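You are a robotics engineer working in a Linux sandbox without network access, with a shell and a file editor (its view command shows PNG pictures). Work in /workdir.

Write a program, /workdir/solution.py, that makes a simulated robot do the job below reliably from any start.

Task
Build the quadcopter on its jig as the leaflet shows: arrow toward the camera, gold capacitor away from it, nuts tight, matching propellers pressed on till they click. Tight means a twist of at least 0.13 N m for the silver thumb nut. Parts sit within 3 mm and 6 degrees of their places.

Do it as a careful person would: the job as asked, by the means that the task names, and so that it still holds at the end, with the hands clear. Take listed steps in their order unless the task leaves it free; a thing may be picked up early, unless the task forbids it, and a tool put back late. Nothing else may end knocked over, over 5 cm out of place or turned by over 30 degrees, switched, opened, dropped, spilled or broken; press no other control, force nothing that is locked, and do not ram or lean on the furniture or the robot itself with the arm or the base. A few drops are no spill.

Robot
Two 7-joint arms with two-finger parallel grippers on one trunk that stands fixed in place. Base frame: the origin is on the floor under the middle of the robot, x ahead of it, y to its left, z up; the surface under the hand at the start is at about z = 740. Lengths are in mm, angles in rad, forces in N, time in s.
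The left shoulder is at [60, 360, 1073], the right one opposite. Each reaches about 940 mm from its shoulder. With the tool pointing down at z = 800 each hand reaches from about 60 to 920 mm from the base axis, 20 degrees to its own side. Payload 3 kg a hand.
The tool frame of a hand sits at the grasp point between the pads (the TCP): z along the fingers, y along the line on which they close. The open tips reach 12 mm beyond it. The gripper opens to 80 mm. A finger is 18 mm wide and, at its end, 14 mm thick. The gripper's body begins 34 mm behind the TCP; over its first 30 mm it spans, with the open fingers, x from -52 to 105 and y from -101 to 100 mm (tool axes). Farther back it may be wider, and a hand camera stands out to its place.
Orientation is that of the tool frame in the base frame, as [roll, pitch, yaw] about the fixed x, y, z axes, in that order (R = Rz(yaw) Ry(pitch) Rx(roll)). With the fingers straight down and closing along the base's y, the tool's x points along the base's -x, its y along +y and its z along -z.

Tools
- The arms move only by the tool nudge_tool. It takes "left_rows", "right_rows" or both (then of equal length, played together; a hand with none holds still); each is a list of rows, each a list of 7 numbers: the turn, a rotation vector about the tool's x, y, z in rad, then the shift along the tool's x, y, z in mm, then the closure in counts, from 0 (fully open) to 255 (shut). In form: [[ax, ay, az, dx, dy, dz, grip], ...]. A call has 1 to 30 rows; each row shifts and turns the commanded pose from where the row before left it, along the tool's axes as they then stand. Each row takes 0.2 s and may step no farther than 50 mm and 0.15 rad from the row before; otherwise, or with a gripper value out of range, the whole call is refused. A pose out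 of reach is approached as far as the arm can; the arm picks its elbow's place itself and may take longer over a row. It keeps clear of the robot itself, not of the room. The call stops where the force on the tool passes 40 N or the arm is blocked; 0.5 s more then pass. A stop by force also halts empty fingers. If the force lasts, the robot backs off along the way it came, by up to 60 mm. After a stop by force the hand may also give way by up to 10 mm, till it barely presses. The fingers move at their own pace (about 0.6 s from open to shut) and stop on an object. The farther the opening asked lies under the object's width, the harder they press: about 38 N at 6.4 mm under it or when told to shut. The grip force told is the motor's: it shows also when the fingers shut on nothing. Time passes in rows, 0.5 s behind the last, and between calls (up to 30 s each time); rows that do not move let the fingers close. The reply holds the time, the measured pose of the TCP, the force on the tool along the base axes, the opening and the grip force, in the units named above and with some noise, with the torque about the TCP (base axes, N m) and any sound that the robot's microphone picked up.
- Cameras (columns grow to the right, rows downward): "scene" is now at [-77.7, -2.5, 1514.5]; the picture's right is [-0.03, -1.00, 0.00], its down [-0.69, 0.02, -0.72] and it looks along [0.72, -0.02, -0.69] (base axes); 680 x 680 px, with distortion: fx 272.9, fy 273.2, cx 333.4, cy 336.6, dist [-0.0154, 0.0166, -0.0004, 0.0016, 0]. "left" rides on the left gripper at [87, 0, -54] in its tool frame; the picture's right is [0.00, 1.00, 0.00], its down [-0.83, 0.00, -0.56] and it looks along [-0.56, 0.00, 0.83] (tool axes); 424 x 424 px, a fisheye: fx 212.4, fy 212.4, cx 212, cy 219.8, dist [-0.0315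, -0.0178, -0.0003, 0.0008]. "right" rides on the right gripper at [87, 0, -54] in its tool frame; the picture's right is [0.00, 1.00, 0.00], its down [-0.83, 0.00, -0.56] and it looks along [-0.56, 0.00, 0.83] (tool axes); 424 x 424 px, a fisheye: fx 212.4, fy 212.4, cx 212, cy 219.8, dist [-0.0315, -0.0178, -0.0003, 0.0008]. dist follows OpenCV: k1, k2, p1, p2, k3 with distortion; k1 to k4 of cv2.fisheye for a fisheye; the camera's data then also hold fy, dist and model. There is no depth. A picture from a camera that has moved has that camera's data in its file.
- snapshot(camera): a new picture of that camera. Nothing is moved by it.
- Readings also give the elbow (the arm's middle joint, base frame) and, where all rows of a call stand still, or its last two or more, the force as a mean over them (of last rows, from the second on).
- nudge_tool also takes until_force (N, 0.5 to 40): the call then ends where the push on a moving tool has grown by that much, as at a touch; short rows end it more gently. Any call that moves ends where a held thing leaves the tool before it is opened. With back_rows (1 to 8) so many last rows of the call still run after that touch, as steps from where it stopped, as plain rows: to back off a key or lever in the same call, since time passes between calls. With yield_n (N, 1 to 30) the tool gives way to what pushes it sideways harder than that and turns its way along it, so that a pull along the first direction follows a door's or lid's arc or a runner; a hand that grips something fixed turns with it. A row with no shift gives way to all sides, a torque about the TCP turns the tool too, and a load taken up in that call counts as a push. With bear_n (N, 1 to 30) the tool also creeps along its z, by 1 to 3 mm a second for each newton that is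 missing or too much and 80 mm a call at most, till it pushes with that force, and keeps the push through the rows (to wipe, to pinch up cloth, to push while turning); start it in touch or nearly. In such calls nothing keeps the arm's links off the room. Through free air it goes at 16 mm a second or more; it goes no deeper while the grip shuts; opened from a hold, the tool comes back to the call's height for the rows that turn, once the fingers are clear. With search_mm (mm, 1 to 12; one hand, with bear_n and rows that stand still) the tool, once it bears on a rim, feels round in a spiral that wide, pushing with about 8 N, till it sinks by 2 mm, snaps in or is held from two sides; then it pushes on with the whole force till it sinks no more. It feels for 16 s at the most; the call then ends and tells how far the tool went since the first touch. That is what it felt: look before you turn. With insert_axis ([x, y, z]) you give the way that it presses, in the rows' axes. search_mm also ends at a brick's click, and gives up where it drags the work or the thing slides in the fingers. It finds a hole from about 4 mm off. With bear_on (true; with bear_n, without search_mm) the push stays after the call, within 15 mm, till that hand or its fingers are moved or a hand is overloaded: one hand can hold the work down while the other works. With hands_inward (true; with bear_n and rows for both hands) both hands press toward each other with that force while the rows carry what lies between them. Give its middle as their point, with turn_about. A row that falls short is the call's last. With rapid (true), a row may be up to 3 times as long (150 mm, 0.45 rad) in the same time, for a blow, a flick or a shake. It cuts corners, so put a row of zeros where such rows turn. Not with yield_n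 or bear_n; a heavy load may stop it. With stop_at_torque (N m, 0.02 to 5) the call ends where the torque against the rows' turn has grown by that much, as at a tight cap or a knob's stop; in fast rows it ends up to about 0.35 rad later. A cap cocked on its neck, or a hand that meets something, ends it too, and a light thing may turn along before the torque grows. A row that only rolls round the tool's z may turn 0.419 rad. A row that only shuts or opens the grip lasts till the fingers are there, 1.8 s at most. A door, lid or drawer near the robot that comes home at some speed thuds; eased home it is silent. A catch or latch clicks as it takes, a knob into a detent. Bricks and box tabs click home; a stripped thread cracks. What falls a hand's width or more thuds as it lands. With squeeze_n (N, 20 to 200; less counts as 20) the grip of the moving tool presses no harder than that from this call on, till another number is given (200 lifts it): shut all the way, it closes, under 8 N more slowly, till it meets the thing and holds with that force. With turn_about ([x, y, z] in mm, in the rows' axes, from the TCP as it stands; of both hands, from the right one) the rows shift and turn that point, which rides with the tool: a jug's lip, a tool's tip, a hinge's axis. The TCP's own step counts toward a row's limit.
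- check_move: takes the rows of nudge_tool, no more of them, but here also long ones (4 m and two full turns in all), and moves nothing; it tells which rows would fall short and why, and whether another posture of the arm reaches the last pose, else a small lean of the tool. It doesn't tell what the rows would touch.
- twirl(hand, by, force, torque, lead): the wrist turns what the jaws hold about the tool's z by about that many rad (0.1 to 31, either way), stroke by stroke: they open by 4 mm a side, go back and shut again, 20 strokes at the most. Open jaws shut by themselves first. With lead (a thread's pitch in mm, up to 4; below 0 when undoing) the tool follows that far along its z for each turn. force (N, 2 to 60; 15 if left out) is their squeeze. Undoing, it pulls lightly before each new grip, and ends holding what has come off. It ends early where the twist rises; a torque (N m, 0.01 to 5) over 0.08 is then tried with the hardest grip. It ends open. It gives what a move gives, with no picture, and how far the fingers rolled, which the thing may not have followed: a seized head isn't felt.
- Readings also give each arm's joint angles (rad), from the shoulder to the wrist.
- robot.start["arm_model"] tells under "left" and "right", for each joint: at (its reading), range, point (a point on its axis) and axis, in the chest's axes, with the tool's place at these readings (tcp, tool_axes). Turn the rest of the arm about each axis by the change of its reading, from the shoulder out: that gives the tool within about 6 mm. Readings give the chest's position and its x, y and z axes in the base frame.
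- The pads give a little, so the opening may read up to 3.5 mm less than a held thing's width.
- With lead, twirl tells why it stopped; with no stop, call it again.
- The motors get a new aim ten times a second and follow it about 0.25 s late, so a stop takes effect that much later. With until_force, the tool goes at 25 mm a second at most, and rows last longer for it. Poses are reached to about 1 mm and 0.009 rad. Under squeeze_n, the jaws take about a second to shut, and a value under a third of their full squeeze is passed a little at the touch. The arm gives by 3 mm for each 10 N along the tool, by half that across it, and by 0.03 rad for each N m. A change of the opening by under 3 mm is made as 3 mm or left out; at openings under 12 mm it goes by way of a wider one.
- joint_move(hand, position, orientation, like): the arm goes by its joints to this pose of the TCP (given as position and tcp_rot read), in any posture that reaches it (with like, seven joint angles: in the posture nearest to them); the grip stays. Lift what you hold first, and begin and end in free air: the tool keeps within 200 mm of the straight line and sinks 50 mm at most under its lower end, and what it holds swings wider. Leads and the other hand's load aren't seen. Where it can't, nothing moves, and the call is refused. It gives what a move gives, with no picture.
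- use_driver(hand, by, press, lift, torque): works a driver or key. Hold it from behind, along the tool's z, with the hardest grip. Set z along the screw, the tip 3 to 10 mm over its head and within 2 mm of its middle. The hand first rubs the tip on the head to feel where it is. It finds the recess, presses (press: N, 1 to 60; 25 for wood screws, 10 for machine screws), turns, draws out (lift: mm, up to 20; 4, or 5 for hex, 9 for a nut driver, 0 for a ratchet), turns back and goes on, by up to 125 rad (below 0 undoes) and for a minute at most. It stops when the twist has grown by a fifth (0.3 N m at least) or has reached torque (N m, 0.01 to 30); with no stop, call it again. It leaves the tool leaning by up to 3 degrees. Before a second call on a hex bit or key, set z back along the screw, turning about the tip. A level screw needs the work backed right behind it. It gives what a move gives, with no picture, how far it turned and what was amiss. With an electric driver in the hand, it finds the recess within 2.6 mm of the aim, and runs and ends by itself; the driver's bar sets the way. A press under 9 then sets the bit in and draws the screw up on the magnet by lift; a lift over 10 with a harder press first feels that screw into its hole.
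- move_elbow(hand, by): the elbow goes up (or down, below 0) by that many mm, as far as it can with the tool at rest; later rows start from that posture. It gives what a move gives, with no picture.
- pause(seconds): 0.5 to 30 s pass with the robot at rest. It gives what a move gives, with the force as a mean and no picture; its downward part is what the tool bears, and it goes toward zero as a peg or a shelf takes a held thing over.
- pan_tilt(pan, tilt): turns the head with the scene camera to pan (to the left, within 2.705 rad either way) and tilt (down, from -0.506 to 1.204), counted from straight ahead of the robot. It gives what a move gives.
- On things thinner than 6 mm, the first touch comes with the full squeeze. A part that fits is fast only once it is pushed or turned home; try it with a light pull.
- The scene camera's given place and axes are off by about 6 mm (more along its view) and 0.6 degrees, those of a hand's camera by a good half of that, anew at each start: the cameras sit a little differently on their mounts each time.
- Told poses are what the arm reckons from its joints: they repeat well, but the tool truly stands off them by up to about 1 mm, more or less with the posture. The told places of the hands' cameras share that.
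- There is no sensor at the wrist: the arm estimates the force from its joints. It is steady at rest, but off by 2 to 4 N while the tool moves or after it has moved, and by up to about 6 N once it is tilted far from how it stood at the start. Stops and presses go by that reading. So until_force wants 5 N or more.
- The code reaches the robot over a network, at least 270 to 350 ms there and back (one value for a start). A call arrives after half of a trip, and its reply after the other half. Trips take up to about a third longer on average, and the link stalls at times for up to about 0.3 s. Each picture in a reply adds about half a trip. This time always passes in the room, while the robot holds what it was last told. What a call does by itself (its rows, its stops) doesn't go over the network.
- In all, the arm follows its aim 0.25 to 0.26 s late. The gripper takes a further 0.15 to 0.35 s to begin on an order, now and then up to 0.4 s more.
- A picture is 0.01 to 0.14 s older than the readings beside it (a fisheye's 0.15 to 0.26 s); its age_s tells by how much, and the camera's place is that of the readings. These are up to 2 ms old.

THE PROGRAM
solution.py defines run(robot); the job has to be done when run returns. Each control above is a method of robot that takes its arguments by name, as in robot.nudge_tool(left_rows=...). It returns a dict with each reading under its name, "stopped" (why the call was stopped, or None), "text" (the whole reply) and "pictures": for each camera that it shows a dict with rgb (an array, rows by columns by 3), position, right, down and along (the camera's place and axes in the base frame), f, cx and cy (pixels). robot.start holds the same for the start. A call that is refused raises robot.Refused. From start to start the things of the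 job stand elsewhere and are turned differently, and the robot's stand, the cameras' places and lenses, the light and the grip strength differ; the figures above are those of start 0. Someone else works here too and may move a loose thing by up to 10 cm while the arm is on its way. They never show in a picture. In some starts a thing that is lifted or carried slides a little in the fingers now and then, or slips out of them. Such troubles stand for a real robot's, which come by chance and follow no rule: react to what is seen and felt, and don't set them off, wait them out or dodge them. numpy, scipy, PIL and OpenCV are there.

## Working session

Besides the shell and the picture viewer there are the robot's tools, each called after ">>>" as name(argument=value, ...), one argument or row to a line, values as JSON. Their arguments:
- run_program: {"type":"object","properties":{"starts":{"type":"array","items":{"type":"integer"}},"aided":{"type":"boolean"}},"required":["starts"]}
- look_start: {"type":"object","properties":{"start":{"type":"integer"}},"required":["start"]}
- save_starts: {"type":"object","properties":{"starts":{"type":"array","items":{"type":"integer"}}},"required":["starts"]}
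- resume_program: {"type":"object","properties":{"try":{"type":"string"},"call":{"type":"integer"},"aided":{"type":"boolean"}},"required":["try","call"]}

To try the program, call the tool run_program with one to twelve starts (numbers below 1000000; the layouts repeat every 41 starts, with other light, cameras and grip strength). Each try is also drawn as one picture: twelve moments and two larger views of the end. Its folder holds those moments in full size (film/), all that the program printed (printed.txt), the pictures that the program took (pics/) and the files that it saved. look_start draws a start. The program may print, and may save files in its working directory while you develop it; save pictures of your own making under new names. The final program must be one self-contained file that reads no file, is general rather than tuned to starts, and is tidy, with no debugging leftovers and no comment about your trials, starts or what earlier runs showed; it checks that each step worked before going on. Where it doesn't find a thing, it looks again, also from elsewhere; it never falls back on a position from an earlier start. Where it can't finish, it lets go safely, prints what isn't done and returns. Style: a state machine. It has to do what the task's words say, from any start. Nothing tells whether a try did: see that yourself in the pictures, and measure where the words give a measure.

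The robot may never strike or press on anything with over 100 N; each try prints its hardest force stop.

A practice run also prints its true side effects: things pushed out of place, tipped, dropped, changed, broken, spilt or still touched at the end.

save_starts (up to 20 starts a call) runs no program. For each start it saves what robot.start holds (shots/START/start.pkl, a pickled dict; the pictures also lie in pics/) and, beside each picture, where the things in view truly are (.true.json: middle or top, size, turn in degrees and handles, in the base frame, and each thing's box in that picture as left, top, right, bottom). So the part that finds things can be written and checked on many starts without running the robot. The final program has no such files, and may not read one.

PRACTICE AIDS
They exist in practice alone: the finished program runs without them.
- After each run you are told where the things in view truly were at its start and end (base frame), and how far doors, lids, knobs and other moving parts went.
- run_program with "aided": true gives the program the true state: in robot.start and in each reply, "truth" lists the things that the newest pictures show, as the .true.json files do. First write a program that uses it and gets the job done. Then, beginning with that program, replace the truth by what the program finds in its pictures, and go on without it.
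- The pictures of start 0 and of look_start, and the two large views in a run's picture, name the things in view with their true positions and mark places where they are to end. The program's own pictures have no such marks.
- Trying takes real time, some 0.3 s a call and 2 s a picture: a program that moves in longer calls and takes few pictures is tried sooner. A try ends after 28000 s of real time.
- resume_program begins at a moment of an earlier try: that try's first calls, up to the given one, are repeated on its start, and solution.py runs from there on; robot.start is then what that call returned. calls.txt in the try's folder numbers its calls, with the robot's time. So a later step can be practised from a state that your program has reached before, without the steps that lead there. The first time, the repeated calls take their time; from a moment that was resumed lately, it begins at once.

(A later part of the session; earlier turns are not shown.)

```bash
cd /workdir; cat src/f_job.py dev/hooks.py dev/mk.sh
```

```text
# ---------------------------------------------------------------- the job

TABLE_GUESS = 740.0
CARRY_HEIGHT = 128.0            # of the tool over the table, on its way
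HOVER = 5.0                     # of a part over the posts that take it
TOUCH = 7.0                     # N
NUT_TORQUE, THREAD_PITCH = 0.2, 0.8
TRIES = 6
# Where to look, for the left hand and mirrored for the right: x, y, heading, lean.
VANTAGES = [(670, 290, 0, 0), (850, 270, 0, 0.4), (620, 60, 0, 0), (860, 90, 0, 0.4), (690, 500, 0, 0),
            (850, 480, 0, 0.4), (760, 200, -1.3, 0), (740, 380, 1.0, 0)]
# How to look at the jig while finding the camera's true place: heading, lean.
CALIBRATION_LOOKS = [(0, 0.45), (0, 0), (1.2, 0), (-1.2, 0.25), (-1.9, 0), (-3.0, -0.1)]


class Job:
    """The state machine. Each state is a method that returns the next one."""

    def __init__(self, robot):
        self.robot = robot
        self.hands = [Hand(robot, "left"), Hand(robot, "right")]
        self.steps = leaflet()
        self.table = TABLE_GUESS
        self.jig = self.ground = None
        self.loose = []
        self.step = self.thing = self.move = self.hand = None
        self.held = None        # the part's pose in the tool's frame
        self.seat = None        # where it is to go, as the hand that holds it sees it
        self.tries = 0

    def run(self):
        state = self.find_jig
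        while state:
            state = state()

    # -------- what is known of the table

    def fixed(self):
        return [thing for thing in [self.jig] + [step.part for step in self.steps] if thing]

    def scene(self, *without):
        return [(thing.place, thing.kind.solids) for thing in self.fixed() + self.loose if thing not in without]

    def obstacles(self, *without):
        things = [thing for thing in self.fixed() + self.loose if thing not in without]
        return np.vstack([apply(thing.place, thing.kind.frame) for thing in things]
                         + [self.ground.wood(), self.ground.leaflet(self.jig.place[0, 3] + 115)])

    def missing(self, kind):
        needed = sum(step.kind is kind and not step.part for step in self.steps)
        return needed - sum(thing.kind is kind for thing in self.loose)

    def look(self, hand):
        return hand.look([(thing.place, thing.kind.solids) for thing in self.fixed()])

    def take_in(self, view):
        """Drop the loose things that are gone from where the view shows, and add those not yet known."""
        def near(point):
            return length(point[:2] - view.camera[:2, 3]) < 1.4 * (view.camera[2, 3] - self.table)

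        def new(point):
            return near(point) and all(length(apply(thing.place, thing.kind.mark.point) - point) > 22
                                       for thing in self.loose)

        self.ground.add(view)
        for thing in [thing for thing in self.loose if near(thing.place[:3, 3])]:
            score = likeness(view, thing.kind, thing.place, slack=8)[0]
            if score is not None and score < 0.4:
                self.loose.remove(thing)
        found = [(score, Thing(kind, place)) for kind in KINDS if self.missing(kind)
                 for score, place in spot(view, kind, self.table, new) if score > kind.mark.likeness]
        for _, thing in sorted(found, key=lambda one: -one[0]):
            if self.missing(thing.kind) and new(apply(thing.place, thing.kind.mark.point)):
                self.loose.append(thing)

    # -------- moves that several states make

    def use(self, hand):
        """Send the other hand out of the way."""
        for other in self.hands:
            park = tool_pose((440, 540 * other.sign, self.table + 280), 0)
            if other is not hand and length((other.tool - park)[:3, 3]) > 20:
                other.travel(park, self.table + CARRY_HEIGHT)

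    def travel(self, hand, goal):
        self.use(hand)
        return hand.travel(goal, self.table + CARRY_HEIGHT)

    def overlook(self, hand, x, y, heading, lean):
        self.travel(hand, looking_at((x, y * hand.sign, self.table), heading * hand.sign, lean, 255))
        return self.look(hand)

    def is_free(self, hand, tool, obstacles):
        return hand.spare_reach(tool) > 3 and clearance(tool, (0, round(hand.opening)), obstacles, self.table) > 10

    def back_off(self):
        """Open the fingers a little, and lift the hand straight up."""
        hand = self.hand
        hand.set_fingers(self.thing.kind.width + FINGER_ROOM)
        hand.move(raised(hand.aim, 42), pace=14)
        self.held = None

    def retry(self, why):
        """Take the step up again from the start, with the hand empty."""
        print(f"{self.step.name}: {why}")
        self.tries += 1
        return self.choose_part if self.tries < TRIES else self.finish

    # -------- getting to know the place

    def find_jig(self):
        for vantage in [(750, 30, 0, 0.1)] + VANTAGES:
            for hand in self.hands:
                found = spot(self.overlook(hand, *vantage), JIG, self.table, lambda point: True)
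                if found and found[0][0] > JIG.mark.likeness:
                    self.jig = Thing(JIG, found[0][1])
                    return self.calibrate
        print("The jig is nowhere to be seen.")
        return self.finish

    def calibrate(self):
        places = []
        for hand in self.hands:
            views, result = [], None
            for distance in (165, 200):
                for heading, lean in CALIBRATION_LOOKS:
                    middle = self.jig.place[:3, 3] + (0, 0, FRAME_TOP)
                    if self.travel(hand, looking_at(middle, heading * hand.sign, lean, distance)):
                        views.append(hand.look())
                result = calibrate(views, self.jig.place)
                if result:
                    break
            if not result:
                print(f"The {hand.side} camera doesn't make out the jig.")
                return self.finish
            hand.mount, self.jig.place = result
            places.append(self.jig.place)
        self.jig.place = places[0] @ step(step_of(inv(places[0]) @ places[1]) / 2)
        self.table = self.jig.place[2, 3]
        self.ground = Ground(self.table)
        return self.survey

    def survey(self):
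        for hand in self.hands[::-1]:
            for vantage in VANTAGES[2::-1]:
                self.take_in(self.overlook(hand, *vantage))
        return self.next_step

    # -------- one part after the other

    def next_step(self):
        self.step = next((step for step in self.steps if not step.part), None)
        self.tries = 0
        return self.choose_part if self.step else self.finish

    def search(self):
        """Look from more and more places until a part of the wanted kind turns up."""
        kind = self.step.kind
        first = self.hand or self.hands[0]
        for vantage_set in (VANTAGES[:4], VANTAGES[4:]):
            for hand in sorted(self.hands, key=lambda hand: hand is not first):
                for vantage in vantage_set:
                    self.take_in(self.overlook(hand, *vantage))
                    if any(thing.kind is kind for thing in self.loose):
                        return self.choose_part
        print(f"No {kind.name} is to be seen.")
        return self.finish

    def rests(self, kind):
        """Bare places on the table to set a part down and take it anew, each with its cost."""
        middle = pose(-kind.frame.mean(0) * (1, 1, 0))
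        spots = [(1 + abs(y) / 70 + abs(x + 150) / 50, self.jig.place @ flat(x, y, 0, yaw) @ middle)
                 for x in (-165, -145, -125) for y in (0, -30, 30, -70, 70, -140, 140)
                 for yaw in np.arange(0, kind.period or 0.1, np.pi / 4)]
        others = cKDTree(self.obstacles(self.thing)[:, :2])
        spots = [(cost, place) for cost, place in sorted(spots, key=lambda spot: spot[0])
                 if others.query(apply(place, kind.frame)[:, :2])[0].min() > 14
                 and self.ground.bare(apply(place, kind.frame), 8)]
        return spots[:24]

    def target(self):
        return (self.step.base.part if self.step.base else self.jig).place @ self.step.seat

    def plan_for(self, thing):
        self.thing = thing
        return plan(self.hands, thing.kind, thing.place, self.target(), self.obstacles(thing), self.table,
                    self.rests(thing.kind))

    def choose_part(self):
        things = [thing for thing in self.loose if thing.kind is self.step.kind]
        if not things:
            return self.search
        for thing in sorted(things, key=lambda thing: length((thing.place - self.target())[:2, 3])):
            self.move = self.plan_for(thing)
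            if self.move:
                self.hand = self.move.hand
                return self.measure_part
        self.loose = [thing for thing in self.loose if thing not in things]
        return self.retry("no way to take the part where it lies")

    def pick_pose(self):
        return self.thing.place @ flat(0, 0, 0, self.move.pick_turn) @ self.move.grip.tool

    def measure_part(self):
        """Look at the part from two sides, the second time from right over the grip."""
        hand, thing, kind = self.hand, self.thing, self.thing.kind
        hand.opening = kind.width + FINGER_ROOM
        planned, obstacles = self.pick_pose(), self.obstacles()
        above = raised(planned, 45)
        level = flat(0, 0, 0, heading_of(above))
        aside = [pose(apply(level, shift)) @ above for shift in
                 ((70, 0, 20), (50, 0, 45), (0, 60, 15), (0, -60, 15), (-15, 60, 40), (-15, -60, 40), (-50, 0, 20))]
        aside = next((tool for tool in aside if self.is_free(hand, tool, obstacles)), raised(above, 60))
        self.travel(hand, aside)
        views = [self.look(hand)]
        hand.move(pose((*above[:2, 3], aside[2, 3]), above[:3, :3]), above)
        views.append(self.look(hand))
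        seen = [likeness(view, kind, thing.place, slack=14) for view in views]
        agreed = 0
        if all(score is not None and score > 0.35 for score, _ in seen):
            mark = crossing(views, np.array([apply(place, kind.mark.point) for _, place in seen]))
            place = pose(mark - apply(thing.place, kind.mark.point)) @ thing.place
            place, agreed = refine(views, place, kind.solids, self.scene(thing),
                                   [4, 4, 4, 1e-4, 1e-4, 0.1 if kind.period else 1e-4], (8, 6, 4, 2.5, 2))
        if agreed < 0.45:
            self.loose.remove(thing)
            self.take_in(views[0])
            return self.retry("the part isn't where it was seen")
        thing.place = place
        if np.abs(step_of(inv(planned) @ self.pick_pose()) / ([6] * 3 + [0.12] * 3)).max() > 1:
            return self.retry("the part lies differently than it seemed")
        return self.grasp

    def grasp(self):
        hand, thing, kind = self.hand, self.thing, self.thing.kind
        pick = self.pick_pose()
        hand.move(raised(pick, 40))
        blocked = hand.move(raised(pick, 14), pace=5, until_force=TOUCH)["stopped"]
        blocked = blocked or hand.move(pick, pace=2.5, until_force=TOUCH)["stopped"]
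        if blocked and hand.tool[2, 3] > pick[2, 3] + 1.5:
            self.back_off()
            return self.retry("the fingers met something on their way down")
        hand.settle(pick)
        hand.set_fingers(SHUT)
        if abs(hand.gap - kind.width + 1) > 3:
            self.back_off()
            return self.retry("the fingers didn't close on the part as they should")
        self.held = inv(hand.tool) @ thing.place @ flat(0, 0, 0, self.move.pick_turn)
        self.held[1, 3] = inv(self.move.grip.tool)[1, 3]
        self.loose.remove(thing)
        hand.move(raised(pick, 12), pace=4)
        return self.set_down if self.move.rest is not None else self.carry

    def holding(self, place):
        """The tool's pose that has the held part at this place."""
        return place @ flat(0, 0, 0, self.move.put_turn) @ inv(self.held)

    def check_hold(self, view):
        """Whether the view shows the part in the fingers; its pose there is brought up to date."""
        kind = self.thing.kind
        spreads = [0.3, 0.5, 0.3, 0.01, 0.01, 0.02]
        pivot = inv(self.move.grip.tool)
        place, agreed = refine([view], view.tool @ self.held, kind.solids, [], spreads, (5, 3, 2))
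        self.held = inv(view.tool) @ place
        return agreed > 0.45

    def set_down(self):
        hand, rest = self.hand, self.move.rest
        self.travel(hand, raised(self.holding(rest), 14))
        self.check_hold(self.look(hand))
        hand.move(raised(self.holding(rest), -2), pace=1, until_force=TOUCH)
        self.thing.place = rest @ flat(0, 0, 0, self.move.put_turn)
        self.loose.append(self.thing)
        self.back_off()
        return self.choose_part

    def carry(self):
        self.seat = self.target()
        self.travel(self.hand, raised(self.holding(self.seat), self.step.post + HOVER))
        return self.align

    def align(self):
        """Put the part right over its posts, by a picture that shows both."""
        hand, step_ = self.hand, self.step
        base = step_.base.part if step_.base else self.jig
        view = self.look(hand)
        self.check_hold(view)
        others = self.scene(base) + [(view.tool @ self.held, self.thing.kind.solids)]
        place, agreed = refine([view], base.place, base.kind.solids, others, [0.4] * 3 + [0.001] * 3, (4, 2.5, 2))
        self.seat = place @ step_.seat
        hover = raised(self.holding(self.seat), step_.post + HOVER)
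        hand.move(hover)
        hand.settle(hover)
        return self.insert

    def above_seat(self):
        return (self.hand.tool @ self.held)[2, 3] - self.seat[2, 3]

    def insert(self):
        hand = self.hand
        hand.move(raised(self.holding(self.seat), -2), pace=1.5, until_force=TOUCH)
        if self.step.kind is NUT:
            return self.tighten
        if self.step.base:
            return self.press_home
        if self.above_seat() > 1.5:
            hand.stay(2, bear_n=10, search_mm=3)
        return self.let_go

    def tighten(self):
        for _ in range(3):
            reply = self.hand.twirl(by=31, force=15, torque=NUT_TORQUE, lead=THREAD_PITCH)
            if reply["stopped"]:
                break
        return self.let_go

    def press_home(self):
        self.hand.move(raised(self.holding(self.seat), -6), pace=1, until_force=25)
        return self.let_go

    def let_go(self):
        kind = self.thing.kind
        self.back_off()
        view = self.look(self.hand)
        spreads = [0.4, 2, 2, 0.01, 0.01, 0.02] if kind in ARMS.values() else [0.4, 0.4, 3, 0.01, 0.01, 0.02]
        place, agreed = refine([view], self.seat, kind.solids, self.scene(), spreads)
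        self.thing.place = place
        self.step.part = self.thing
        return self.next_step

    def finish(self):
        self.use(None)
        undone = [step.name for step in self.steps if not step.part]
        print("Not done: " + ", ".join(undone) if undone else "The quadcopter is built.")
        return None


def run(robot):
    Job(robot).run()


# ======== development hooks
import pickle, time, os, sys
np.set_printoptions(precision=2, suppress=True, linewidth=200)
CFG = dict(stop=None, resume=None, skip=[], only=None)
#CFG#
_LOG = open('log.txt', 'w')
def dbg(*a):
    print(*a, file=_LOG, flush=True)
def fmt(m):
    v = step_of(m); return np.r_[v[:3], np.degrees(v[3:])]
class Spy:
    def __init__(s, robot):
        s.r = robot; s.start = robot.start; s.n = CFG.get('call0', 0); s.truth = robot.start.get('truth'); s.pics = []
    def __getattr__(s, name):
        f = getattr(s.r, name)
        if not callable(f) or isinstance(f, type): return f
        def call(**k):
            r = f(**k); s.n += 1
            if 'truth' in r: s.truth = r['truth']
            if name == 'snapshot':
                s.last = (s.n, r['pictures'][k['camera']])
                return r
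            side = k.get('hand') or ('left' if 'left_rows' in k else 'right')
            extra = {a: b for a, b in r.items() if a not in ('text', 'pictures', 'truth', 'clock', 'chest position', 'chest axes', 'head pan, tilt', 'arm_model') and not a.startswith(('left_', 'right_')) and 'joints allow' not in a and b is not None}
            opts = {a: b for a, b in k.items() if not a.endswith('_rows')}
            if opts or extra or CFG.get('verbose'):
                dbg(f'   #{s.n} t{r.get("clock")} {name} {opts} -> p{r.get(side+"_position")} F{r.get(side+"_force")} M{r.get(side+"_moment")} g{r.get(side+"_finger_gap")}', {a: str(b)[:(60 if 'as much as was asked' in str(b) else 400)] for a, b in extra.items()})
            return r
        return call
_refine = refine
def refine(views, place, solids, others, spreads, reaches=(6, 4, 2.5, 2)):
    out, agreed = _refine(views, place, solids, others, spreads, reaches)
    name = [k.name for k in KINDS + [JIG] if k.solids is solids]
    dbg('   refine', name, [getattr(v, 'n', 0) for v in views], 'd', fmt(inv(place) @ out), 'at', fmt(out)[[0, 1, 2, 5]], f'agreed {agreed:.2f}')
    _FITS.append(dict(views=[(getattr(v, 'n', 0), v.camera, v.tool, getattr(v, 'gap', 80)) for v in views], place=place, out=out, kind=name, spreads=spreads, agreed=agreed,
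                      others=[(p, [k.name for k in KINDS + [JIG] if k.solids is s]) for p, s in others]))
    return out, agreed
_FITS = []
_look = Hand.look
def look(self, fixed=()):
    v = _look(self, fixed); v.n = self.robot.last[0]; v.gap = self.gap
    _VIEWS.append((v.n, self.side, self.gap, self.mount))
    return v
_VIEWS = []
Hand.look = look
class Pk(pickle.Pickler):
    def persistent_id(s, o):
        if isinstance(o, Kind): return ('kind', o.name)
        if isinstance(o, Spy): return ('robot',)
        if isinstance(o, type) and o.__name__ in ('Job', 'Hand', 'Thing', 'Step', 'Ground', 'Move', 'Grip', 'View', 'Solid'): return ('class', o.__name__)
class Up(pickle.Unpickler):
    def persistent_load(s, i):
        if i[0] == 'kind': return [k for k in KINDS + [JIG] if k.name == i[1]][0]
        if i[0] == 'robot': return s.robot
        return globals()[i[1]]
def save(job, state, path):
    def plain(o):
        return o
    with open(path, 'wb') as f: Pk(f).dump((job, state))
def run(robot):
    spy = Spy(robot); t0 = time.time()
    if CFG['resume']:
        u = Up(open(CFG['resume'], 'rb')); u.robot = spy; job, name = u.load(); state = getattr(job, name)
        for old, new in zip(job.steps, leaflet()):
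            if old.name == new.name: old.seat, old.post = new.seat, new.post
    else:
        job = Job(spy); state = job.find_jig
    os.makedirs('states', exist_ok=True)
    try:
        while state:
            name = state.__name__
            dbg(f'[{spy.n}] {name} {job.step.name if job.step else ""} ({time.time()-t0:.0f}s)')
            if name in ('next_step', 'align', 'insert', 'tighten', 'press_home', 'choose_part', 'let_go'): save(job, name, f'states/{spy.n}_{name}.pkl')
            if CFG['stop'] and eval(CFG['stop']): break
            state = state()
            if name == 'calibrate':
                for h in job.hands: dbg('   mount', fmt(inv(MOUNT) @ h.mount))
                dbg('   jig', fmt(job.jig.place))
            if name == 'survey':
                for t in job.loose: dbg('   ', t.kind.name, fmt(t.place)[[0, 1, 2, 5]])
                if CFG['only']: job.steps = [s for s in job.steps if any(o in s.name for o in CFG['only'])]
            if name == 'choose_part' and job.move:
                m = job.move; dbg('   plan', m.hand.side, 'grip', fmt(inv(tool_pose((0,0,0),0)) @ m.grip.tool), f'cost {m.cost:.1f}', 'rest' if m.rest is not None else '', f'twist {np.degrees(m.hand.twist(job.pick_pose())):.0f} spare {m.hand.spare_reach(job.pick_pose()):.0f}')
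            if name == 'grasp' and job.held is not None: dbg('   held', fmt(job.held @ job.move.grip.tool), 'gap', job.hand.gap)
            if name in ('align', 'insert', 'press_home', 'tighten') and job.held is not None: dbg('   part vs seat', fmt(inv(job.seat @ flat(0, 0, 0, job.move.put_turn)) @ job.hand.tool @ job.held))
    finally:
        pickle.dump((_FITS, _VIEWS), open('fits.pkl', 'wb'))
#!/bin/bash
# usage: mk.sh 'python code that updates CFG'
cd /workdir
cat src/*.py > solution.py
if [ "$1" != "final" ]; then python3 - "$1" <<'P'
import sys
open('/workdir/solution.py','a').write(open('/workdir/dev/hooks.py').read().replace('#CFG#',sys.argv[1]))
P
fi
python3 -m py_compile solution.py && rm -rf __pycache__
```

```bash
cd /workdir; ls runs/010_start8 | head -20; cat runs/010_start8/log.txt | cut -c1-260 | head -120
```

```text
calls.txt
film
film.png
fits.pkl
log.txt
pics
printed.txt
solution.py
states
[0] find_jig  (0s)
[3] calibrate  (5s)
   refine ['jig'] [7] d [-0.05 -1.85  0.62 -0.32  0.45 -0.25] at [745.69  -1.63 740.62  -0.25] agreed 0.89
   refine ['jig'] [12] d [-3.85 -1.81  2.98 -0.39  0.48 -0.19] at [745.63  -1.84 742.98  -0.19] agreed 0.85
   refine ['jig'] [14] d [-2.12 -0.34  2.99 -0.68 -0.15 -0.17] at [749.6   -5.52 742.99  -0.17] agreed 0.88
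   refine ['jig'] [19] d [-1.55  1.15  1.8   0.26  0.45 -0.26] at [747.14   3.5  741.8   -0.26] agreed 0.88
   refine ['jig'] [22] d [ 0.42  2.44  3.21  0.46  0.06 -0.17] at [750.38   4.38 743.21  -0.17] agreed 0.81
   refine ['jig'] [25] d [ 3.45  0.51  3.74  0.15 -0.41 -0.13] at [754.69   1.26 743.74  -0.13] agreed 0.79
   refine ['jig'] [29] d [-1.41 -2.87  2.44 -0.34  0.26  0.27] at [748.86   2.63 742.79   0.05] agreed 0.90
   refine ['jig'] [32] d [-0.87 -2.3   2.73 -0.32  0.28  0.31] at [749.45   2.64 743.08   0.09] agreed 0.84
   refine ['jig'] [35] d [-0.84  1.09  2.76  0.05  0.17  0.32] at [752.03   1.55 743.11   0.1 ] agreed 0.88
   refine ['jig'] [38] d [-2.04 -2.64  2.27 -0.48 -0.04  0.31] at [747.87   0.99 742.62   0.09] agreed 0.89
   refine ['jig'] [40] d [ 1.38 -1.85  2.32 -0.39 -0.22  0.35] at [747.95  -0.04 742.67   0.14] agreed 0.84
   refine ['jig'] [42] d [-0.49 -1.36  2.88 -0.17 -0.35  0.34] at [749.83  -1.92 743.23   0.12] agreed 0.79
   mount [ 0.53  0.72  4.37 -0.49  0.17  0.19]
   mount [-2.15 -2.66  2.25 -0.34 -0.1   0.31]
   jig [750.19   0.04 740.19   0.     0.    -0.2 ]
[42] survey  (55s)
    thumb nut [ 608.7  -242.11  748.19    0.  ]
    thumb nut [ 597.31 -358.91  748.19    0.  ]
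    thumb nut [ 601.53 -300.99  748.19    0.  ]
    red sleeve [ 668.43 -310.21  748.19    0.  ]
    red sleeve [ 674.75 -250.91  748.19    0.  ]
    orange motor arm [678.83 179.48 762.19  -9.  ]
    speed controller [ 751.09 -270.84  758.19   -6.  ]
    top plate [ 789.36 -397.4   758.19   -6.  ]
    flight controller [ 841.54 -279.48  758.19   -6.  ]
    thumb nut [ 592.31 -420.97  748.19    0.  ]
    red sleeve [ 663.44 -368.52  748.19    0.  ]
    red sleeve [ 656.82 -427.58  748.19    0.  ]
    green motor arm [688.35 238.21 762.19  -9.  ]
    green motor arm [698.36 294.48 762.19 -13.  ]
    green propeller [827.08 194.37 740.19   7.  ]
    green propeller [843.5  358.98 740.19   0.  ]
    orange propeller [870.99 262.48 740.19   0.  ]
    orange propeller [863.32 320.67 740.19   2.  ]
    orange motor arm [710.58 356.99 762.19 -11.  ]
[59] next_step  (79s)
[59] choose_part far left motor arm (79s)
   plan left grip [ 43.66   0.   -10.61   0.   -12.     0.  ] cost 8.1  twist 2 spare 238
[59] measure_part far left motor arm (80s)
   refine ['green motor arm'] [61, 63] d [ 0.8  -0.79 -1.14  0.    0.   -0.87] at [689.48 240.24 761.07  -9.87] agreed 0.75
[63] grasp far left motor arm (84s)
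   #65 t135.9 nudge_tool {'until_force': 7.0} -> p[646.2, 247.9, 786.4] F[0.0, 0.0, 1.5] M[0.03, 0.14, 0.11] g28.1 {}
   #66 t138.0 nudge_tool {'until_force': 7.0} -> p[646.4, 247.9, 772.2] F[-0.4, -0.1, -0.6] M[0.12, 0.0, 0.1] g28.1 {}
   held [ 0.14 -0.03  0.61 -0.04 -0.14 -0.02] gap 14.0
[68] carry far left motor arm (89s)
[70] align far left motor arm (93s)
   refine ['green motor arm'] [71] d [-0.07 -0.02  0.28  0.05  0.08 -0.11] at [838.76  87.61 816.56  44.49] agreed 0.72
   refine ['jig'] [71] d [-0.02 -0.16  0.03 -0.02  0.    0.03] at [750.17  -0.12 740.22  -0.17] agreed 0.85
   part vs seat [-0.29  0.26 54.85 -0.27 -0.06 -0.27]
[74] insert far left motor arm (97s)
   #75 t157.6 nudge_tool {'until_force': 7.0} -> p[808.1, 57.7, 781.7] F[0.4, -0.4, 0.6] M[0.05, 0.0, 0.03] g14.0 {}
   #76 t160.1 nudge_tool {'until_force': 7.0} -> p[808.7, 57.4, 773.3] F[-1.5, -0.3, 3.9] M[0.17, 0.07, -0.03] g14.0 {}
   part vs seat [ 0.86 -0.72  0.25 -0.27 -0.06 -0.27]
[76] let_go far left motor arm (103s)
   refine ['green motor arm'] [79] d [ 0.06 -1.46 -0.03 -0.06 -0.05 -0.44] at [839.74  86.88 762.15  44.4 ] agreed 0.85
[79] next_step far left motor arm (105s)
[79] choose_part far right motor arm (105s)
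   plan right grip [ 43.66   0.   -10.61   0.   -12.     0.  ] cost 9.3  twist 57 spare 30
[79] measure_part far right motor arm (106s)
   refine ['orange motor arm'] [85, 87] d [-0.28 -0.43 -1.39 -0.   -0.   -1.08] at [678.89 181.87 760.85 -10.08] agreed 0.92
[87] grasp far right motor arm (115s)
   #89 t187.2 nudge_tool {'until_force': 7.0} -> p[635.7, 189.4, 785.4] F[-2.2, -0.6, -0.4] M[-0.06, -0.38, 0.3] g27.6 {}
   #90 t189.3 nudge_tool {'until_force': 7.0} -> p[636.0, 189.1, 771.1] F[-1.5, -1.4, -2.3] M[0.06, -0.4, 0.27] g27.6 {}
   held [ 0.1   0.03 -0.29 -0.07 -0.03  0.08] gap 14.0
[92] carry far right motor arm (120s)
   #93 t194.6 nudge_tool {} -> p[621.6, 176.1, 868.1] F[-1.9, 0.3, -1.7] M[-0.09, -0.3, 0.08] g0.0 {'stopped': 'stopped in row 4 (right hand): the held thing left the tool; the commanded pose is now the measured one', 'stopped in row 4 (right hand)': 'the held
[93] align far right motor arm (121s)
   refine ['orange motor arm'] [94] d [ 0.09 -0.02  0.06 -0.02  0.41  0.18] at [665.04 169.2  858.37 -10.06] agreed 0.06
   refine ['jig'] [94] d [-0.64 -0.67  0.03 -0.01 -0.    0.04] at [749.54  -0.62 740.22  -0.16] agreed 0.78
   part vs seat [-0.59  0.64 55.15  0.17 -0.21  0.23]
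[97] insert far right motor arm (124s)
   #98 t207.1 nudge_tool {'until_force': 7.0} -> p[807.5, -58.0, 780.8] F[-1.2, -0.9, -1.2] M[0.03, -0.18, 0.29] g0.0 {}
   #99 t209.7 nudge_tool {'until_force': 7.0} -> p[807.3, -58.0, 769.3] F[-1.7, -0.6, -0.9] M[0.08, -0.24, 0.18] g0.0 {}
   part vs seat [ 0.32  0.62 -2.75  0.17 -0.21  0.29]
[99] let_go far right motor arm (128s)
   refine ['orange motor arm'] [102] d [-0.01 -1.3   0.14  0.02  0.03  0.45] at [836.61 -90.03 762.38 -44.71] agreed 0.14
[102] next_step far right motor arm (131s)
[102] choose_part near right motor arm (131s)
   plan left grip [48.  0. -9.  0.  0.  0.] cost 2.4  twist -8 spare 204
[102] measure_part near right motor arm (131s)
   refine ['green motor arm'] [109, 111] d [-0.04  1.91 -1.02 -0.    0.    2.84] at [699.36 298.96 761.19 -10.16] agreed 0.84
[111] grasp near right motor arm (140s)
   #113 t234.3 nudge_tool {'until_force': 7.0} -> p[652.2, 307.5, 784.7] F[-0.1, -1.0, 0.0] M[0.14, -0.14, 0.1] g28.1 {}
   #114 t236.5 nudge_tool {'until_force': 7.0} -> p[652.2, 307.1, 770.8] F[-0.1, 0.3, 0.6] M[-0.02, -0.15, 0.19] g28.1 {}
   held [ 0.13  0.13 -0.19  0.03  0.17  0.15] gap 14.0
[119] carry near right motor arm (147s)
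[122] align near right motor arm (153s)
   refine ['green motor arm'] [123] d [-0.02  0.05  0.18  0.02 -0.01  0.21] at [ 661.84  -87.85  816.69 -135.28] agreed 0.85
   refine ['jig'] [123] d [ 0.37 -0.59  0.13 -0.06  0.01 -0.03] at [750.55  -0.55 740.32  -0.23] agreed 0.72
   part vs seat [-0.24  0.12 54.05 -0.14  0.04 -0.02]
[124] insert near right motor arm (155s)
   #125 t260.3 nudge_tool {'until_force': 7.0} -> p[696.3, -54.6, 780.8] F[-0.4, 0.4, 0.3] M[-0.15, -0.17, 0.24] g14.0 {}
   #126 t262.8 nudge_tool {'until_force': 7.0} -> p[696.6, -54.5, 771.0] F[-1.3, 0.7, 3.6] M[0.02, 0.06, 0.08] g14.0 {}
   part vs seat [-0.63  0.51  0.   -0.01 -0.02  0.21]
[126] let_go near right motor arm (161s)
   refine ['green motor arm'] [129] d [-0.18  0.49 -0.24 -0.05 -0.28 -0.06] at [ 662.42  -88.64  762.18 -135.29] agreed 0.86
[129] next_step near right motor arm (164s)
[129] choose_part near left motor arm (164s)
   plan left grip [  48.   -0.   -9.   -0.   -0. -180.] cost 3.0  twist -192 spare 195
[129] measure_part near left motor arm (165s)
   refine ['orange motor arm'] [131, 133] d [-0.72  1.05 -1.26 -0.    0.    0.96] at [710.08 358.16 760.93 -10.04] agreed 0.92
[133] grasp near left motor arm (169s)
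   #135 t278.7 nudge_tool {'until_force': 7.0} -> p[662.9, 366.8, 784.0] F[-0.6, -0.5, -0.2] M[0.0, -0.13, 0.01] g28.1 {}
   #136 t280.9 nudge_tool {'until_force': 7.0} -> p[662.8, 367.0, 770.1] F[0.9, -0.2, 1.3] M[-0.08, -0.01, 0.11] g28.1 {}
   held [-0.16 -0.01  0.07 -0.02 -0.11  0.01] gap 14.0
[138] carry near left motor arm (174s)
[139] align near left motor arm (178s)
   refine ['orange motor arm'] [140] d [ 0.07 -0.23  0.53  0.2  -0.01 -0.28] at [662.64  89.17 816.67 134.21] agreed 0.88
   refine ['jig'] [140] d [-0.55 -0.53  0.54 -0.    0.02  0.02] at [749.64  -0.49 740.72  -0.18] agreed 0.80
   part vs seat [ 0.57  0.07 53.8   0.07  0.01 -0.01]
[144] insert near left motor arm (183s)
   #145 t304.0 nudge_tool {'until_force': 7.0} -> p[695.4, 54.0, 780.1] F[0.5, 0.3, -0.6] M[-0.05, -0.17, 0.14] g14.0 {}
   #146 t306.5 nudge_tool {'until_force': 7.0} -> p[695.6, 54.0, 771.0] F[-1.0, 0.6, 4.0] M[-0.01, 0.02, 0.04] g14.0 {}
   part vs seat [-0.15 -0.09 -0.3   0.07  0.01 -0.01]
[146] let_go near left motor arm (191s)
   refine ['orange motor arm'] [149] d [-0.45 -0.14 -0.45  0.18  0.04  0.05] at [662.09  87.81 762.3  134.87] agreed 0.94
[149] next_step near left motor arm (196s)
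[149] choose_part speed controller (196s)
```

```bash
cd /workdir; cat dev/lib.py; cat dev/cam.py; cat dev/t_plan.py; ls runs/010_start8/pics | head -80 | tr '\n' ' '
```

```text
import sys,pickle,glob,json,time
for _f in sorted(glob.glob('/workdir/src/*.py')): exec(compile(open(_f).read(),_f,'exec'),globals())
from PIL import Image
from cam import sheet,gam,load
np.set_printoptions(precision=2,suppress=True,linewidth=170)
def show(view,edges,crop=None,k=4,place=None,flip=True,wire=None):
    if crop is None:
        P=np.vstack([e.pixels for e in edges]) if edges else wire; lo=np.maximum(P.min(0)-12,0).astype(int); hi=np.minimum(P.max(0)+12,423).astype(int); crop=(lo[0],lo[1],hi[0],hi[1])
    im=gam(np.clip(view.rgb[crop[1]:crop[3],crop[0]:crop[2]]*190,0,255),0.75); im=cv2.resize(im,None,fx=k,fy=k,interpolation=cv2.INTER_CUBIC)
    f=lambda p:tuple(np.round((p-crop[:2]+.5)*k-.5).astype(int))
    if wire is not None:
        for p in wire: cv2.circle(im,f(p),0,(255,0,255),-1)
    for n,e in enumerate(edges):
        er=e.errors(place[n]) if place is not None else np.zeros(len(e.pixels))
        for p,nn,d in zip(e.pixels,e.normals,er):
            cv2.line(im,f(p),f(p+d*nn),(255,0,0),1); cv2.circle(im,f(p+d*nn),0,(0,255,0) if abs(d)<.5 else (255,255,0),-1)
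    return im[::-1,::-1] if flip else im
def wire(view,place,solids,others=[]):
    e=Edges.__new__(Edges); e.view=view; e._sample(place,solids)
    e._keep(view.inside(e.pixels))
    d,_=view.cast(view.rays(e.pixels),[(place,solids)]+others)
    return e.pixels[d>length(apply(place,e.points)-view.camera[:3,3])-0.4]
import numpy as np, cv2, json, pickle
from PIL import Image
def load(path):
    d=json.load(open(path.replace('.png','.json'))); d['rgb']=np.array(Image.open(path).convert('RGB'))
    for k in ['position','right','down','along','dist']: d[k]=np.array(d[k],float)
    return d
def axes(c):
    M=np.array([c['right'],c['down'],c['along']]).T
    u,_,vt=np.linalg.svd(M); return u@vt
def proj(c,P):
    P=np.asarray(P,float); q=(P-c['position'])@axes(c); x,y,z=q[...,0],q[...,1],q[...,2]; k=c['dist']
    if c['model']=='fisheye':
        r=np.hypot(x,y)+1e-9; t=np.arctan2(r,z); t2=t*t; s=t*(1+t2*(k[0]+t2*(k[1]+t2*(k[2]+t2*k[3]))))/r
        return np.stack([c['f']*x*s+c['cx'],c['fy']*y*s+c['cy']],-1)
    x=x/z;y=y/z;r2=x*x+y*y;s=1+k[0]*r2+k[1]*r2*r2+k[4]*r2**3
    return np.stack([c['f']*(x*s+2*k[2]*x*y+k[3]*(r2+2*x*x))+c['cx'],c['fy']*(y*s+k[2]*(r2+2*y*y)+2*k[3]*x*y)+c['cy']],-1)
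def ray(c,uv):
    uv=np.asarray(uv,float); k=c['dist']
    if c['model']=='fisheye':
        x=(uv[...,0]-c['cx'])/c['f']; y=(uv[...,1]-c['cy'])/c['fy']; td=np.hypot(x,y)+1e-9; t=td.copy()
        for _ in range(15):
            t2=t*t; t=td/(1+t2*(k[0]+t2*(k[1]+t2*(k[2]+t2*k[3]))))
        d=np.stack([x/td*np.sin(t),y/td*np.sin(t),np.cos(t)],-1)
    else:
        K=np.array([[c['f'],0,c['cx']],[0,c['fy'],c['cy']],[0,0,1]])
        n=cv2.undistortPoints(uv.reshape(-1,1,2),K,np.array(k)).reshape(uv.shape)
        d=np.concatenate([n,np.ones(n.shape[:-1]+(1,))],-1); d/=np.linalg.norm(d,axis=-1,keepdims=True)
    return d@axes(c).T
def hit(c,uv,z):
    d=ray(c,uv); return c['position']+d*((z-c['position'][2])/d[...,2])[...,None]
def tri(obs):
    A=np.zeros((3,3));b=np.zeros(3)
    for c,uv in obs:
        d=ray(c,uv);M=np.eye(3)-np.outer(d,d);A+=M;b+=M@c['position']
    return np.linalg.solve(A,b)
def plane(c,o,ex,ey,nx,ny,res,interp=cv2.INTER_CUBIC):
    i,j=np.meshgrid(np.arange(nx)-nx/2,np.arange(ny)-ny/2)
    P=np.asarray(o,float)+res*(i[...,None]*np.asarray(ex,float)+j[...,None]*np.asarray(ey,float))
    uv=proj(c,P).astype(np.float32)
    return cv2.remap(c['rgb'],uv[...,0],uv[...,1],interp)
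def persp(c,target,half_mm,n=800):
    t=np.asarray(target,float); d=t-c['position']; d/=np.linalg.norm(d)
    ex=np.cross(d,[0,0,1.]); 
    if np.linalg.norm(ex)<0.05: ex=np.array([0,-1.,0])
    ex/=np.linalg.norm(ex); ey=np.cross(d,ex)
    return plane(c,t,ex,ey,n,n,2*half_mm/n)
def sheet(ims,cols,path='/tmp/m.png'):
    h=max(i.shape[0] for i in ims); w=max(i.shape[1] for i in ims); rows=(len(ims)+cols-1)//cols
    W=np.zeros((rows*h,cols*w,3),np.uint8)
    for n,i in enumerate(ims):
        if i.ndim==2: i=np.dstack([i]*3)
        W[n//cols*h:n//cols*h+i.shape[0],n%cols*w:n%cols*w+i.shape[1]]=i
    Image.fromarray(W).save(path)
def grid(im,x0,y0,scale,step=10):
    im=np.ascontiguousarray(im).copy()
    h,w=im.shape[:2]
    for u in range(int(np.ceil(x0/step))*step,int(x0+w/scale),step):
        X=int((u-x0+0.5)*scale); cv2.line(im,(X,0),(X,8),(255,255,0),1)
        if u%(2*step)==0: cv2.putText(im,str(u),(X-12,22),0,0.4,(255,255,0),1)
        for v in range(int(np.ceil(y0/step))*step,int(y0+h/scale),step):
            Y=int((v-y0+0.5)*scale); im[max(Y-1,0):Y+1,max(X-1,0):X+1]=(255,0,255)
    for v in range(int(np.ceil(y0/step))*step,int(y0+h/scale),step):
        Y=int((v-y0+0.5)*scale); cv2.line(im,(0,Y),(8,Y),(255,255,0),1)
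        if v%(2*step)==0: cv2.putText(im,str(v),(10,Y+4),0,0.4,(255,255,0),1)
    return im
def gam(im,g=0.65): return (255*(im/255.)**g).astype(np.uint8)
from t_spot import *
class FakeRobot:
    def __init__(s,st): s.start=st
for s in range(int(sys.argv[1]),int(sys.argv[2])):
    st=pickle.load(open(f'/workdir/shots/{s}/start.pkl','rb')); t0=time.time()
    hands=[Hand(FakeRobot(st),h) for h in ('left','right')]
    loose=[Thing(k,p) for k,p in truths(s)]; jig=flat(750,0,740); fixed=[Thing(JIG,jig)]
    G=Ground(740)
    for h in ('left','right'): G.add(View(st['pictures'][h],80,MOUNT,[(jig,JIG.solids)]))
    leaf=np.array([(900+z*.25,y,740+z) for y in range(-60,100,5) for z in range(0,300,8)]); out=[]
    for stp in leaflet():
        seat=(stp.base.part.place if stp.base else jig)@stp.seat
        c=[t for t in loose if t.kind is stp.kind]
        if not c: out.append('missing'); continue
        th=min(c,key=lambda t:length(t.place[:2,3]-seat[:2,3])); loose.remove(th); txt=''
        for leg in range(3):
            pts=np.vstack([apply(t.place,t.kind.frame) for t in loose+fixed]+[leaf,G.wood()])
            rests=[(1+abs(y)/60+abs(x-600)/40,flat(x,y,740,yaw)@pose(-th.kind.frame.mean(0)*(1,1,0))) for x in (590,615) for y in (0,-50,50) for yaw in np.arange(0,th.kind.period or .1,np.pi/4)]
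            rests=[r for r in rests if G.bare(apply(r[1],th.kind.frame),10)]
            m=plan(hands,th.kind,th.place,seat,pts,740,rests)
            if m is None: txt+=' NONE'; break
            txt+=f'{m.hand.side[0]}{m.grip.lean}:{m.cost:.0f}'
            if m.rest is None: break
            txt+='>'; th.place=m.rest
        th.place=seat; stp.part=th; fixed.append(th); out.append(txt)
    print(s,round(leaf[:,0].min()),' '.join(out),f'{time.time()-t0:.0f}s',flush=True)
000_left.json 000_left.png 000_right.json 000_right.png 000_scene.json 000_scene.png 004_left.json 004_left.png 009_left.json 009_left.png 015_left.json 015_left.png 018_left.json 018_left.png 024_left.json 024_left.png 028_left.json 028_left.png 032_left.json 032_left.png 038_right.json 038_right.png 042_right.json 042_right.png 046_right.json 046_right.png 050_right.json 050_right.png 053_right.json 053_right.png 055_right.json 055_right.png 058_right.json 058_right.png 063_right.json 063_right.png 066_right.json 066_right.png 070_left.json 070_left.png 075_left.json 075_left.png 077_left.json 077_left.png 080_left.json 080_left.png 082_left.json 082_left.png 092_left.json 092_left.png 101_left.json 101_left.png 109_right.json 109_right.png 111_right.json 111_right.png 119_right.json 119_right.png 128_right.json 128_right.png 136_left.json 136_left.png 138_left.json 138_left.png 152_left.json 152_left.png 159_left.json 159_left.png 161_left.json 161_left.png 163_left.json 163_left.png 171_left.json 171_left.png 182_left.json 182_left.png 188_right.json 188_right.png 190_right.json 190_right.png 
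```

```bash
cd /workdir; cat runs/010_start8/log.txt | cut -c1-240 | tail -n +121; cat runs/010_start8/printed.txt; sed -n 90,95p runs/010_start8/calls.txt | cut -c1-300
```

```text
   plan right grip [  0.56   0.   -14.1    0.    -4.     0.  ] cost 4.2  twist 14 spare 116
[149] measure_part speed controller (196s)
   refine ['speed controller'] [155, 157] d [-1.81  0.44  2.18 -0.   -0.    0.37] at [ 752.97 -270.5   756.61   -5.63] agreed 0.88
[157] grasp speed controller (206s)
   #159 t329.8 nudge_tool {'until_force': 7.0} -> p[753.2, -270.1, 784.7] F[-2.4, -0.9, -0.6] M[0.06, -0.47, -0.01] g55.0 {}
   #160 t331.9 nudge_tool {'until_force': 7.0} -> p[753.1, -270.5, 771.3] F[-1.0, -0.6, -0.5] M[0.02, -0.15, -0.01] g55.0 {}
   held [ 0.73  0.02  0.34  0.08  0.07 -0.13] gap 41.4
[163] carry speed controller (214s)
[164] align speed controller (218s)
   refine ['speed controller'] [165] d [-0.14  0.12 -0.01  0.   -0.45  0.02] at [750.15   0.25 795.67  -0.29] agreed 0.28
   refine ['jig'] [165] d [-0.13 -0.06 -0.37  0.06 -0.    0.01] at [750.06  -0.03 739.82  -0.19] agreed 0.79
   part vs seat [-0.42  0.34 27.38 -0.01 -0.17  0.02]
[167] insert speed controller (222s)
   #168 t348.9 nudge_tool {'until_force': 7.0} -> p[750.2, 0.5, 785.5] F[-2.2, -0.9, -0.8] M[0.05, -0.35, 0.06] g41.2 {'stopped': 'stopped in row 20 (right hand): the force on the tool change', 'stopped in row 20 (right hand)': 'the force o
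   #169 t366.4 nudge_tool {'bear_n': 10, 'search_mm': 3} -> p[749.0, -0.5, 785.1] F[0.8, 3.3, 1.5] M[0.14, -0.17, 0.02] g41.2 {'the right tool went since the first touch': '[-1.6, -1.0, -0.5]'}
   part vs seat [-1.04 -0.17  2.78  0.45 -1.66  0.41]
[169] let_go speed controller (257s)
   refine ['speed controller'] [172] d [-0.71 -0.04 -0.14  0.18 -0.31 -0.49] at [749.35  -0.09 767.68  -0.68] agreed 0.71
[172] next_step speed controller (262s)
[172] choose_part flight controller (262s)
   plan right grip [  0.56   0.   -14.1    0.    -4.     0.  ] cost 3.9  twist 12 spare 28
[172] measure_part flight controller (263s)
   refine ['flight controller'] [176, 178] d [ 0.43  0.27 -0.88 -0.   -0.    0.32] at [ 842.   -279.26  757.31   -5.68] agreed 0.91
[178] grasp flight controller (269s)
   #180 t383.4 nudge_tool {'until_force': 7.0} -> p[841.9, -279.3, 785.4] F[-1.1, -0.2, -1.4] M[0.07, -0.2, 0.01] g52.2 {}
   #181 t385.6 nudge_tool {'until_force': 7.0} -> p[841.3, -279.3, 771.1] F[-2.6, -0.7, -1.3] M[0.1, -0.43, 0.03] g52.2 {}
   held [-0.15  0.05 -0.2   0.18 -0.22 -0.31] gap 38.4
[183] carry flight controller (275s)
[185] align flight controller (279s)
   refine ['flight controller'] [186] d [-0.37 -0.   -0.55  0.   -0.06 -0.19] at [750.41   0.32 795.57  -0.4 ] agreed 0.77
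   refine ['jig'] [186] d [-0.22  0.12 -0.34  0.03 -0.01  0.01] at [749.97   0.16 739.85  -0.19] agreed 0.75
   part vs seat [ 0.22  0.08 17.81 -0.14 -0.28 -0.12]
[187] insert flight controller (281s)
   #188 t400.1 nudge_tool {'until_force': 7.0} -> p[749.3, -0.1, 791.8] F[-2.6, -1.3, 0.7] M[0.17, -0.28, -0.1] g38.4 {}
   part vs seat [-0.28 -0.2  -0.09 -0.03 -0.28 -0.12]
[188] let_go flight controller (284s)
   refine ['flight controller'] [191] d [ 0.   -0.09  0.76 -0.02 -0.2  -0.08] at [749.97   0.05 778.21  -0.28] agreed 0.91
[191] next_step flight controller (287s)
90 189.3 s nudge_tool
91 191.1 s nudge_tool
92 192.8 s nudge_tool
93 194.6 s nudge_tool
94 195.0 s snapshot
95 197.8 s nudge_tool
```

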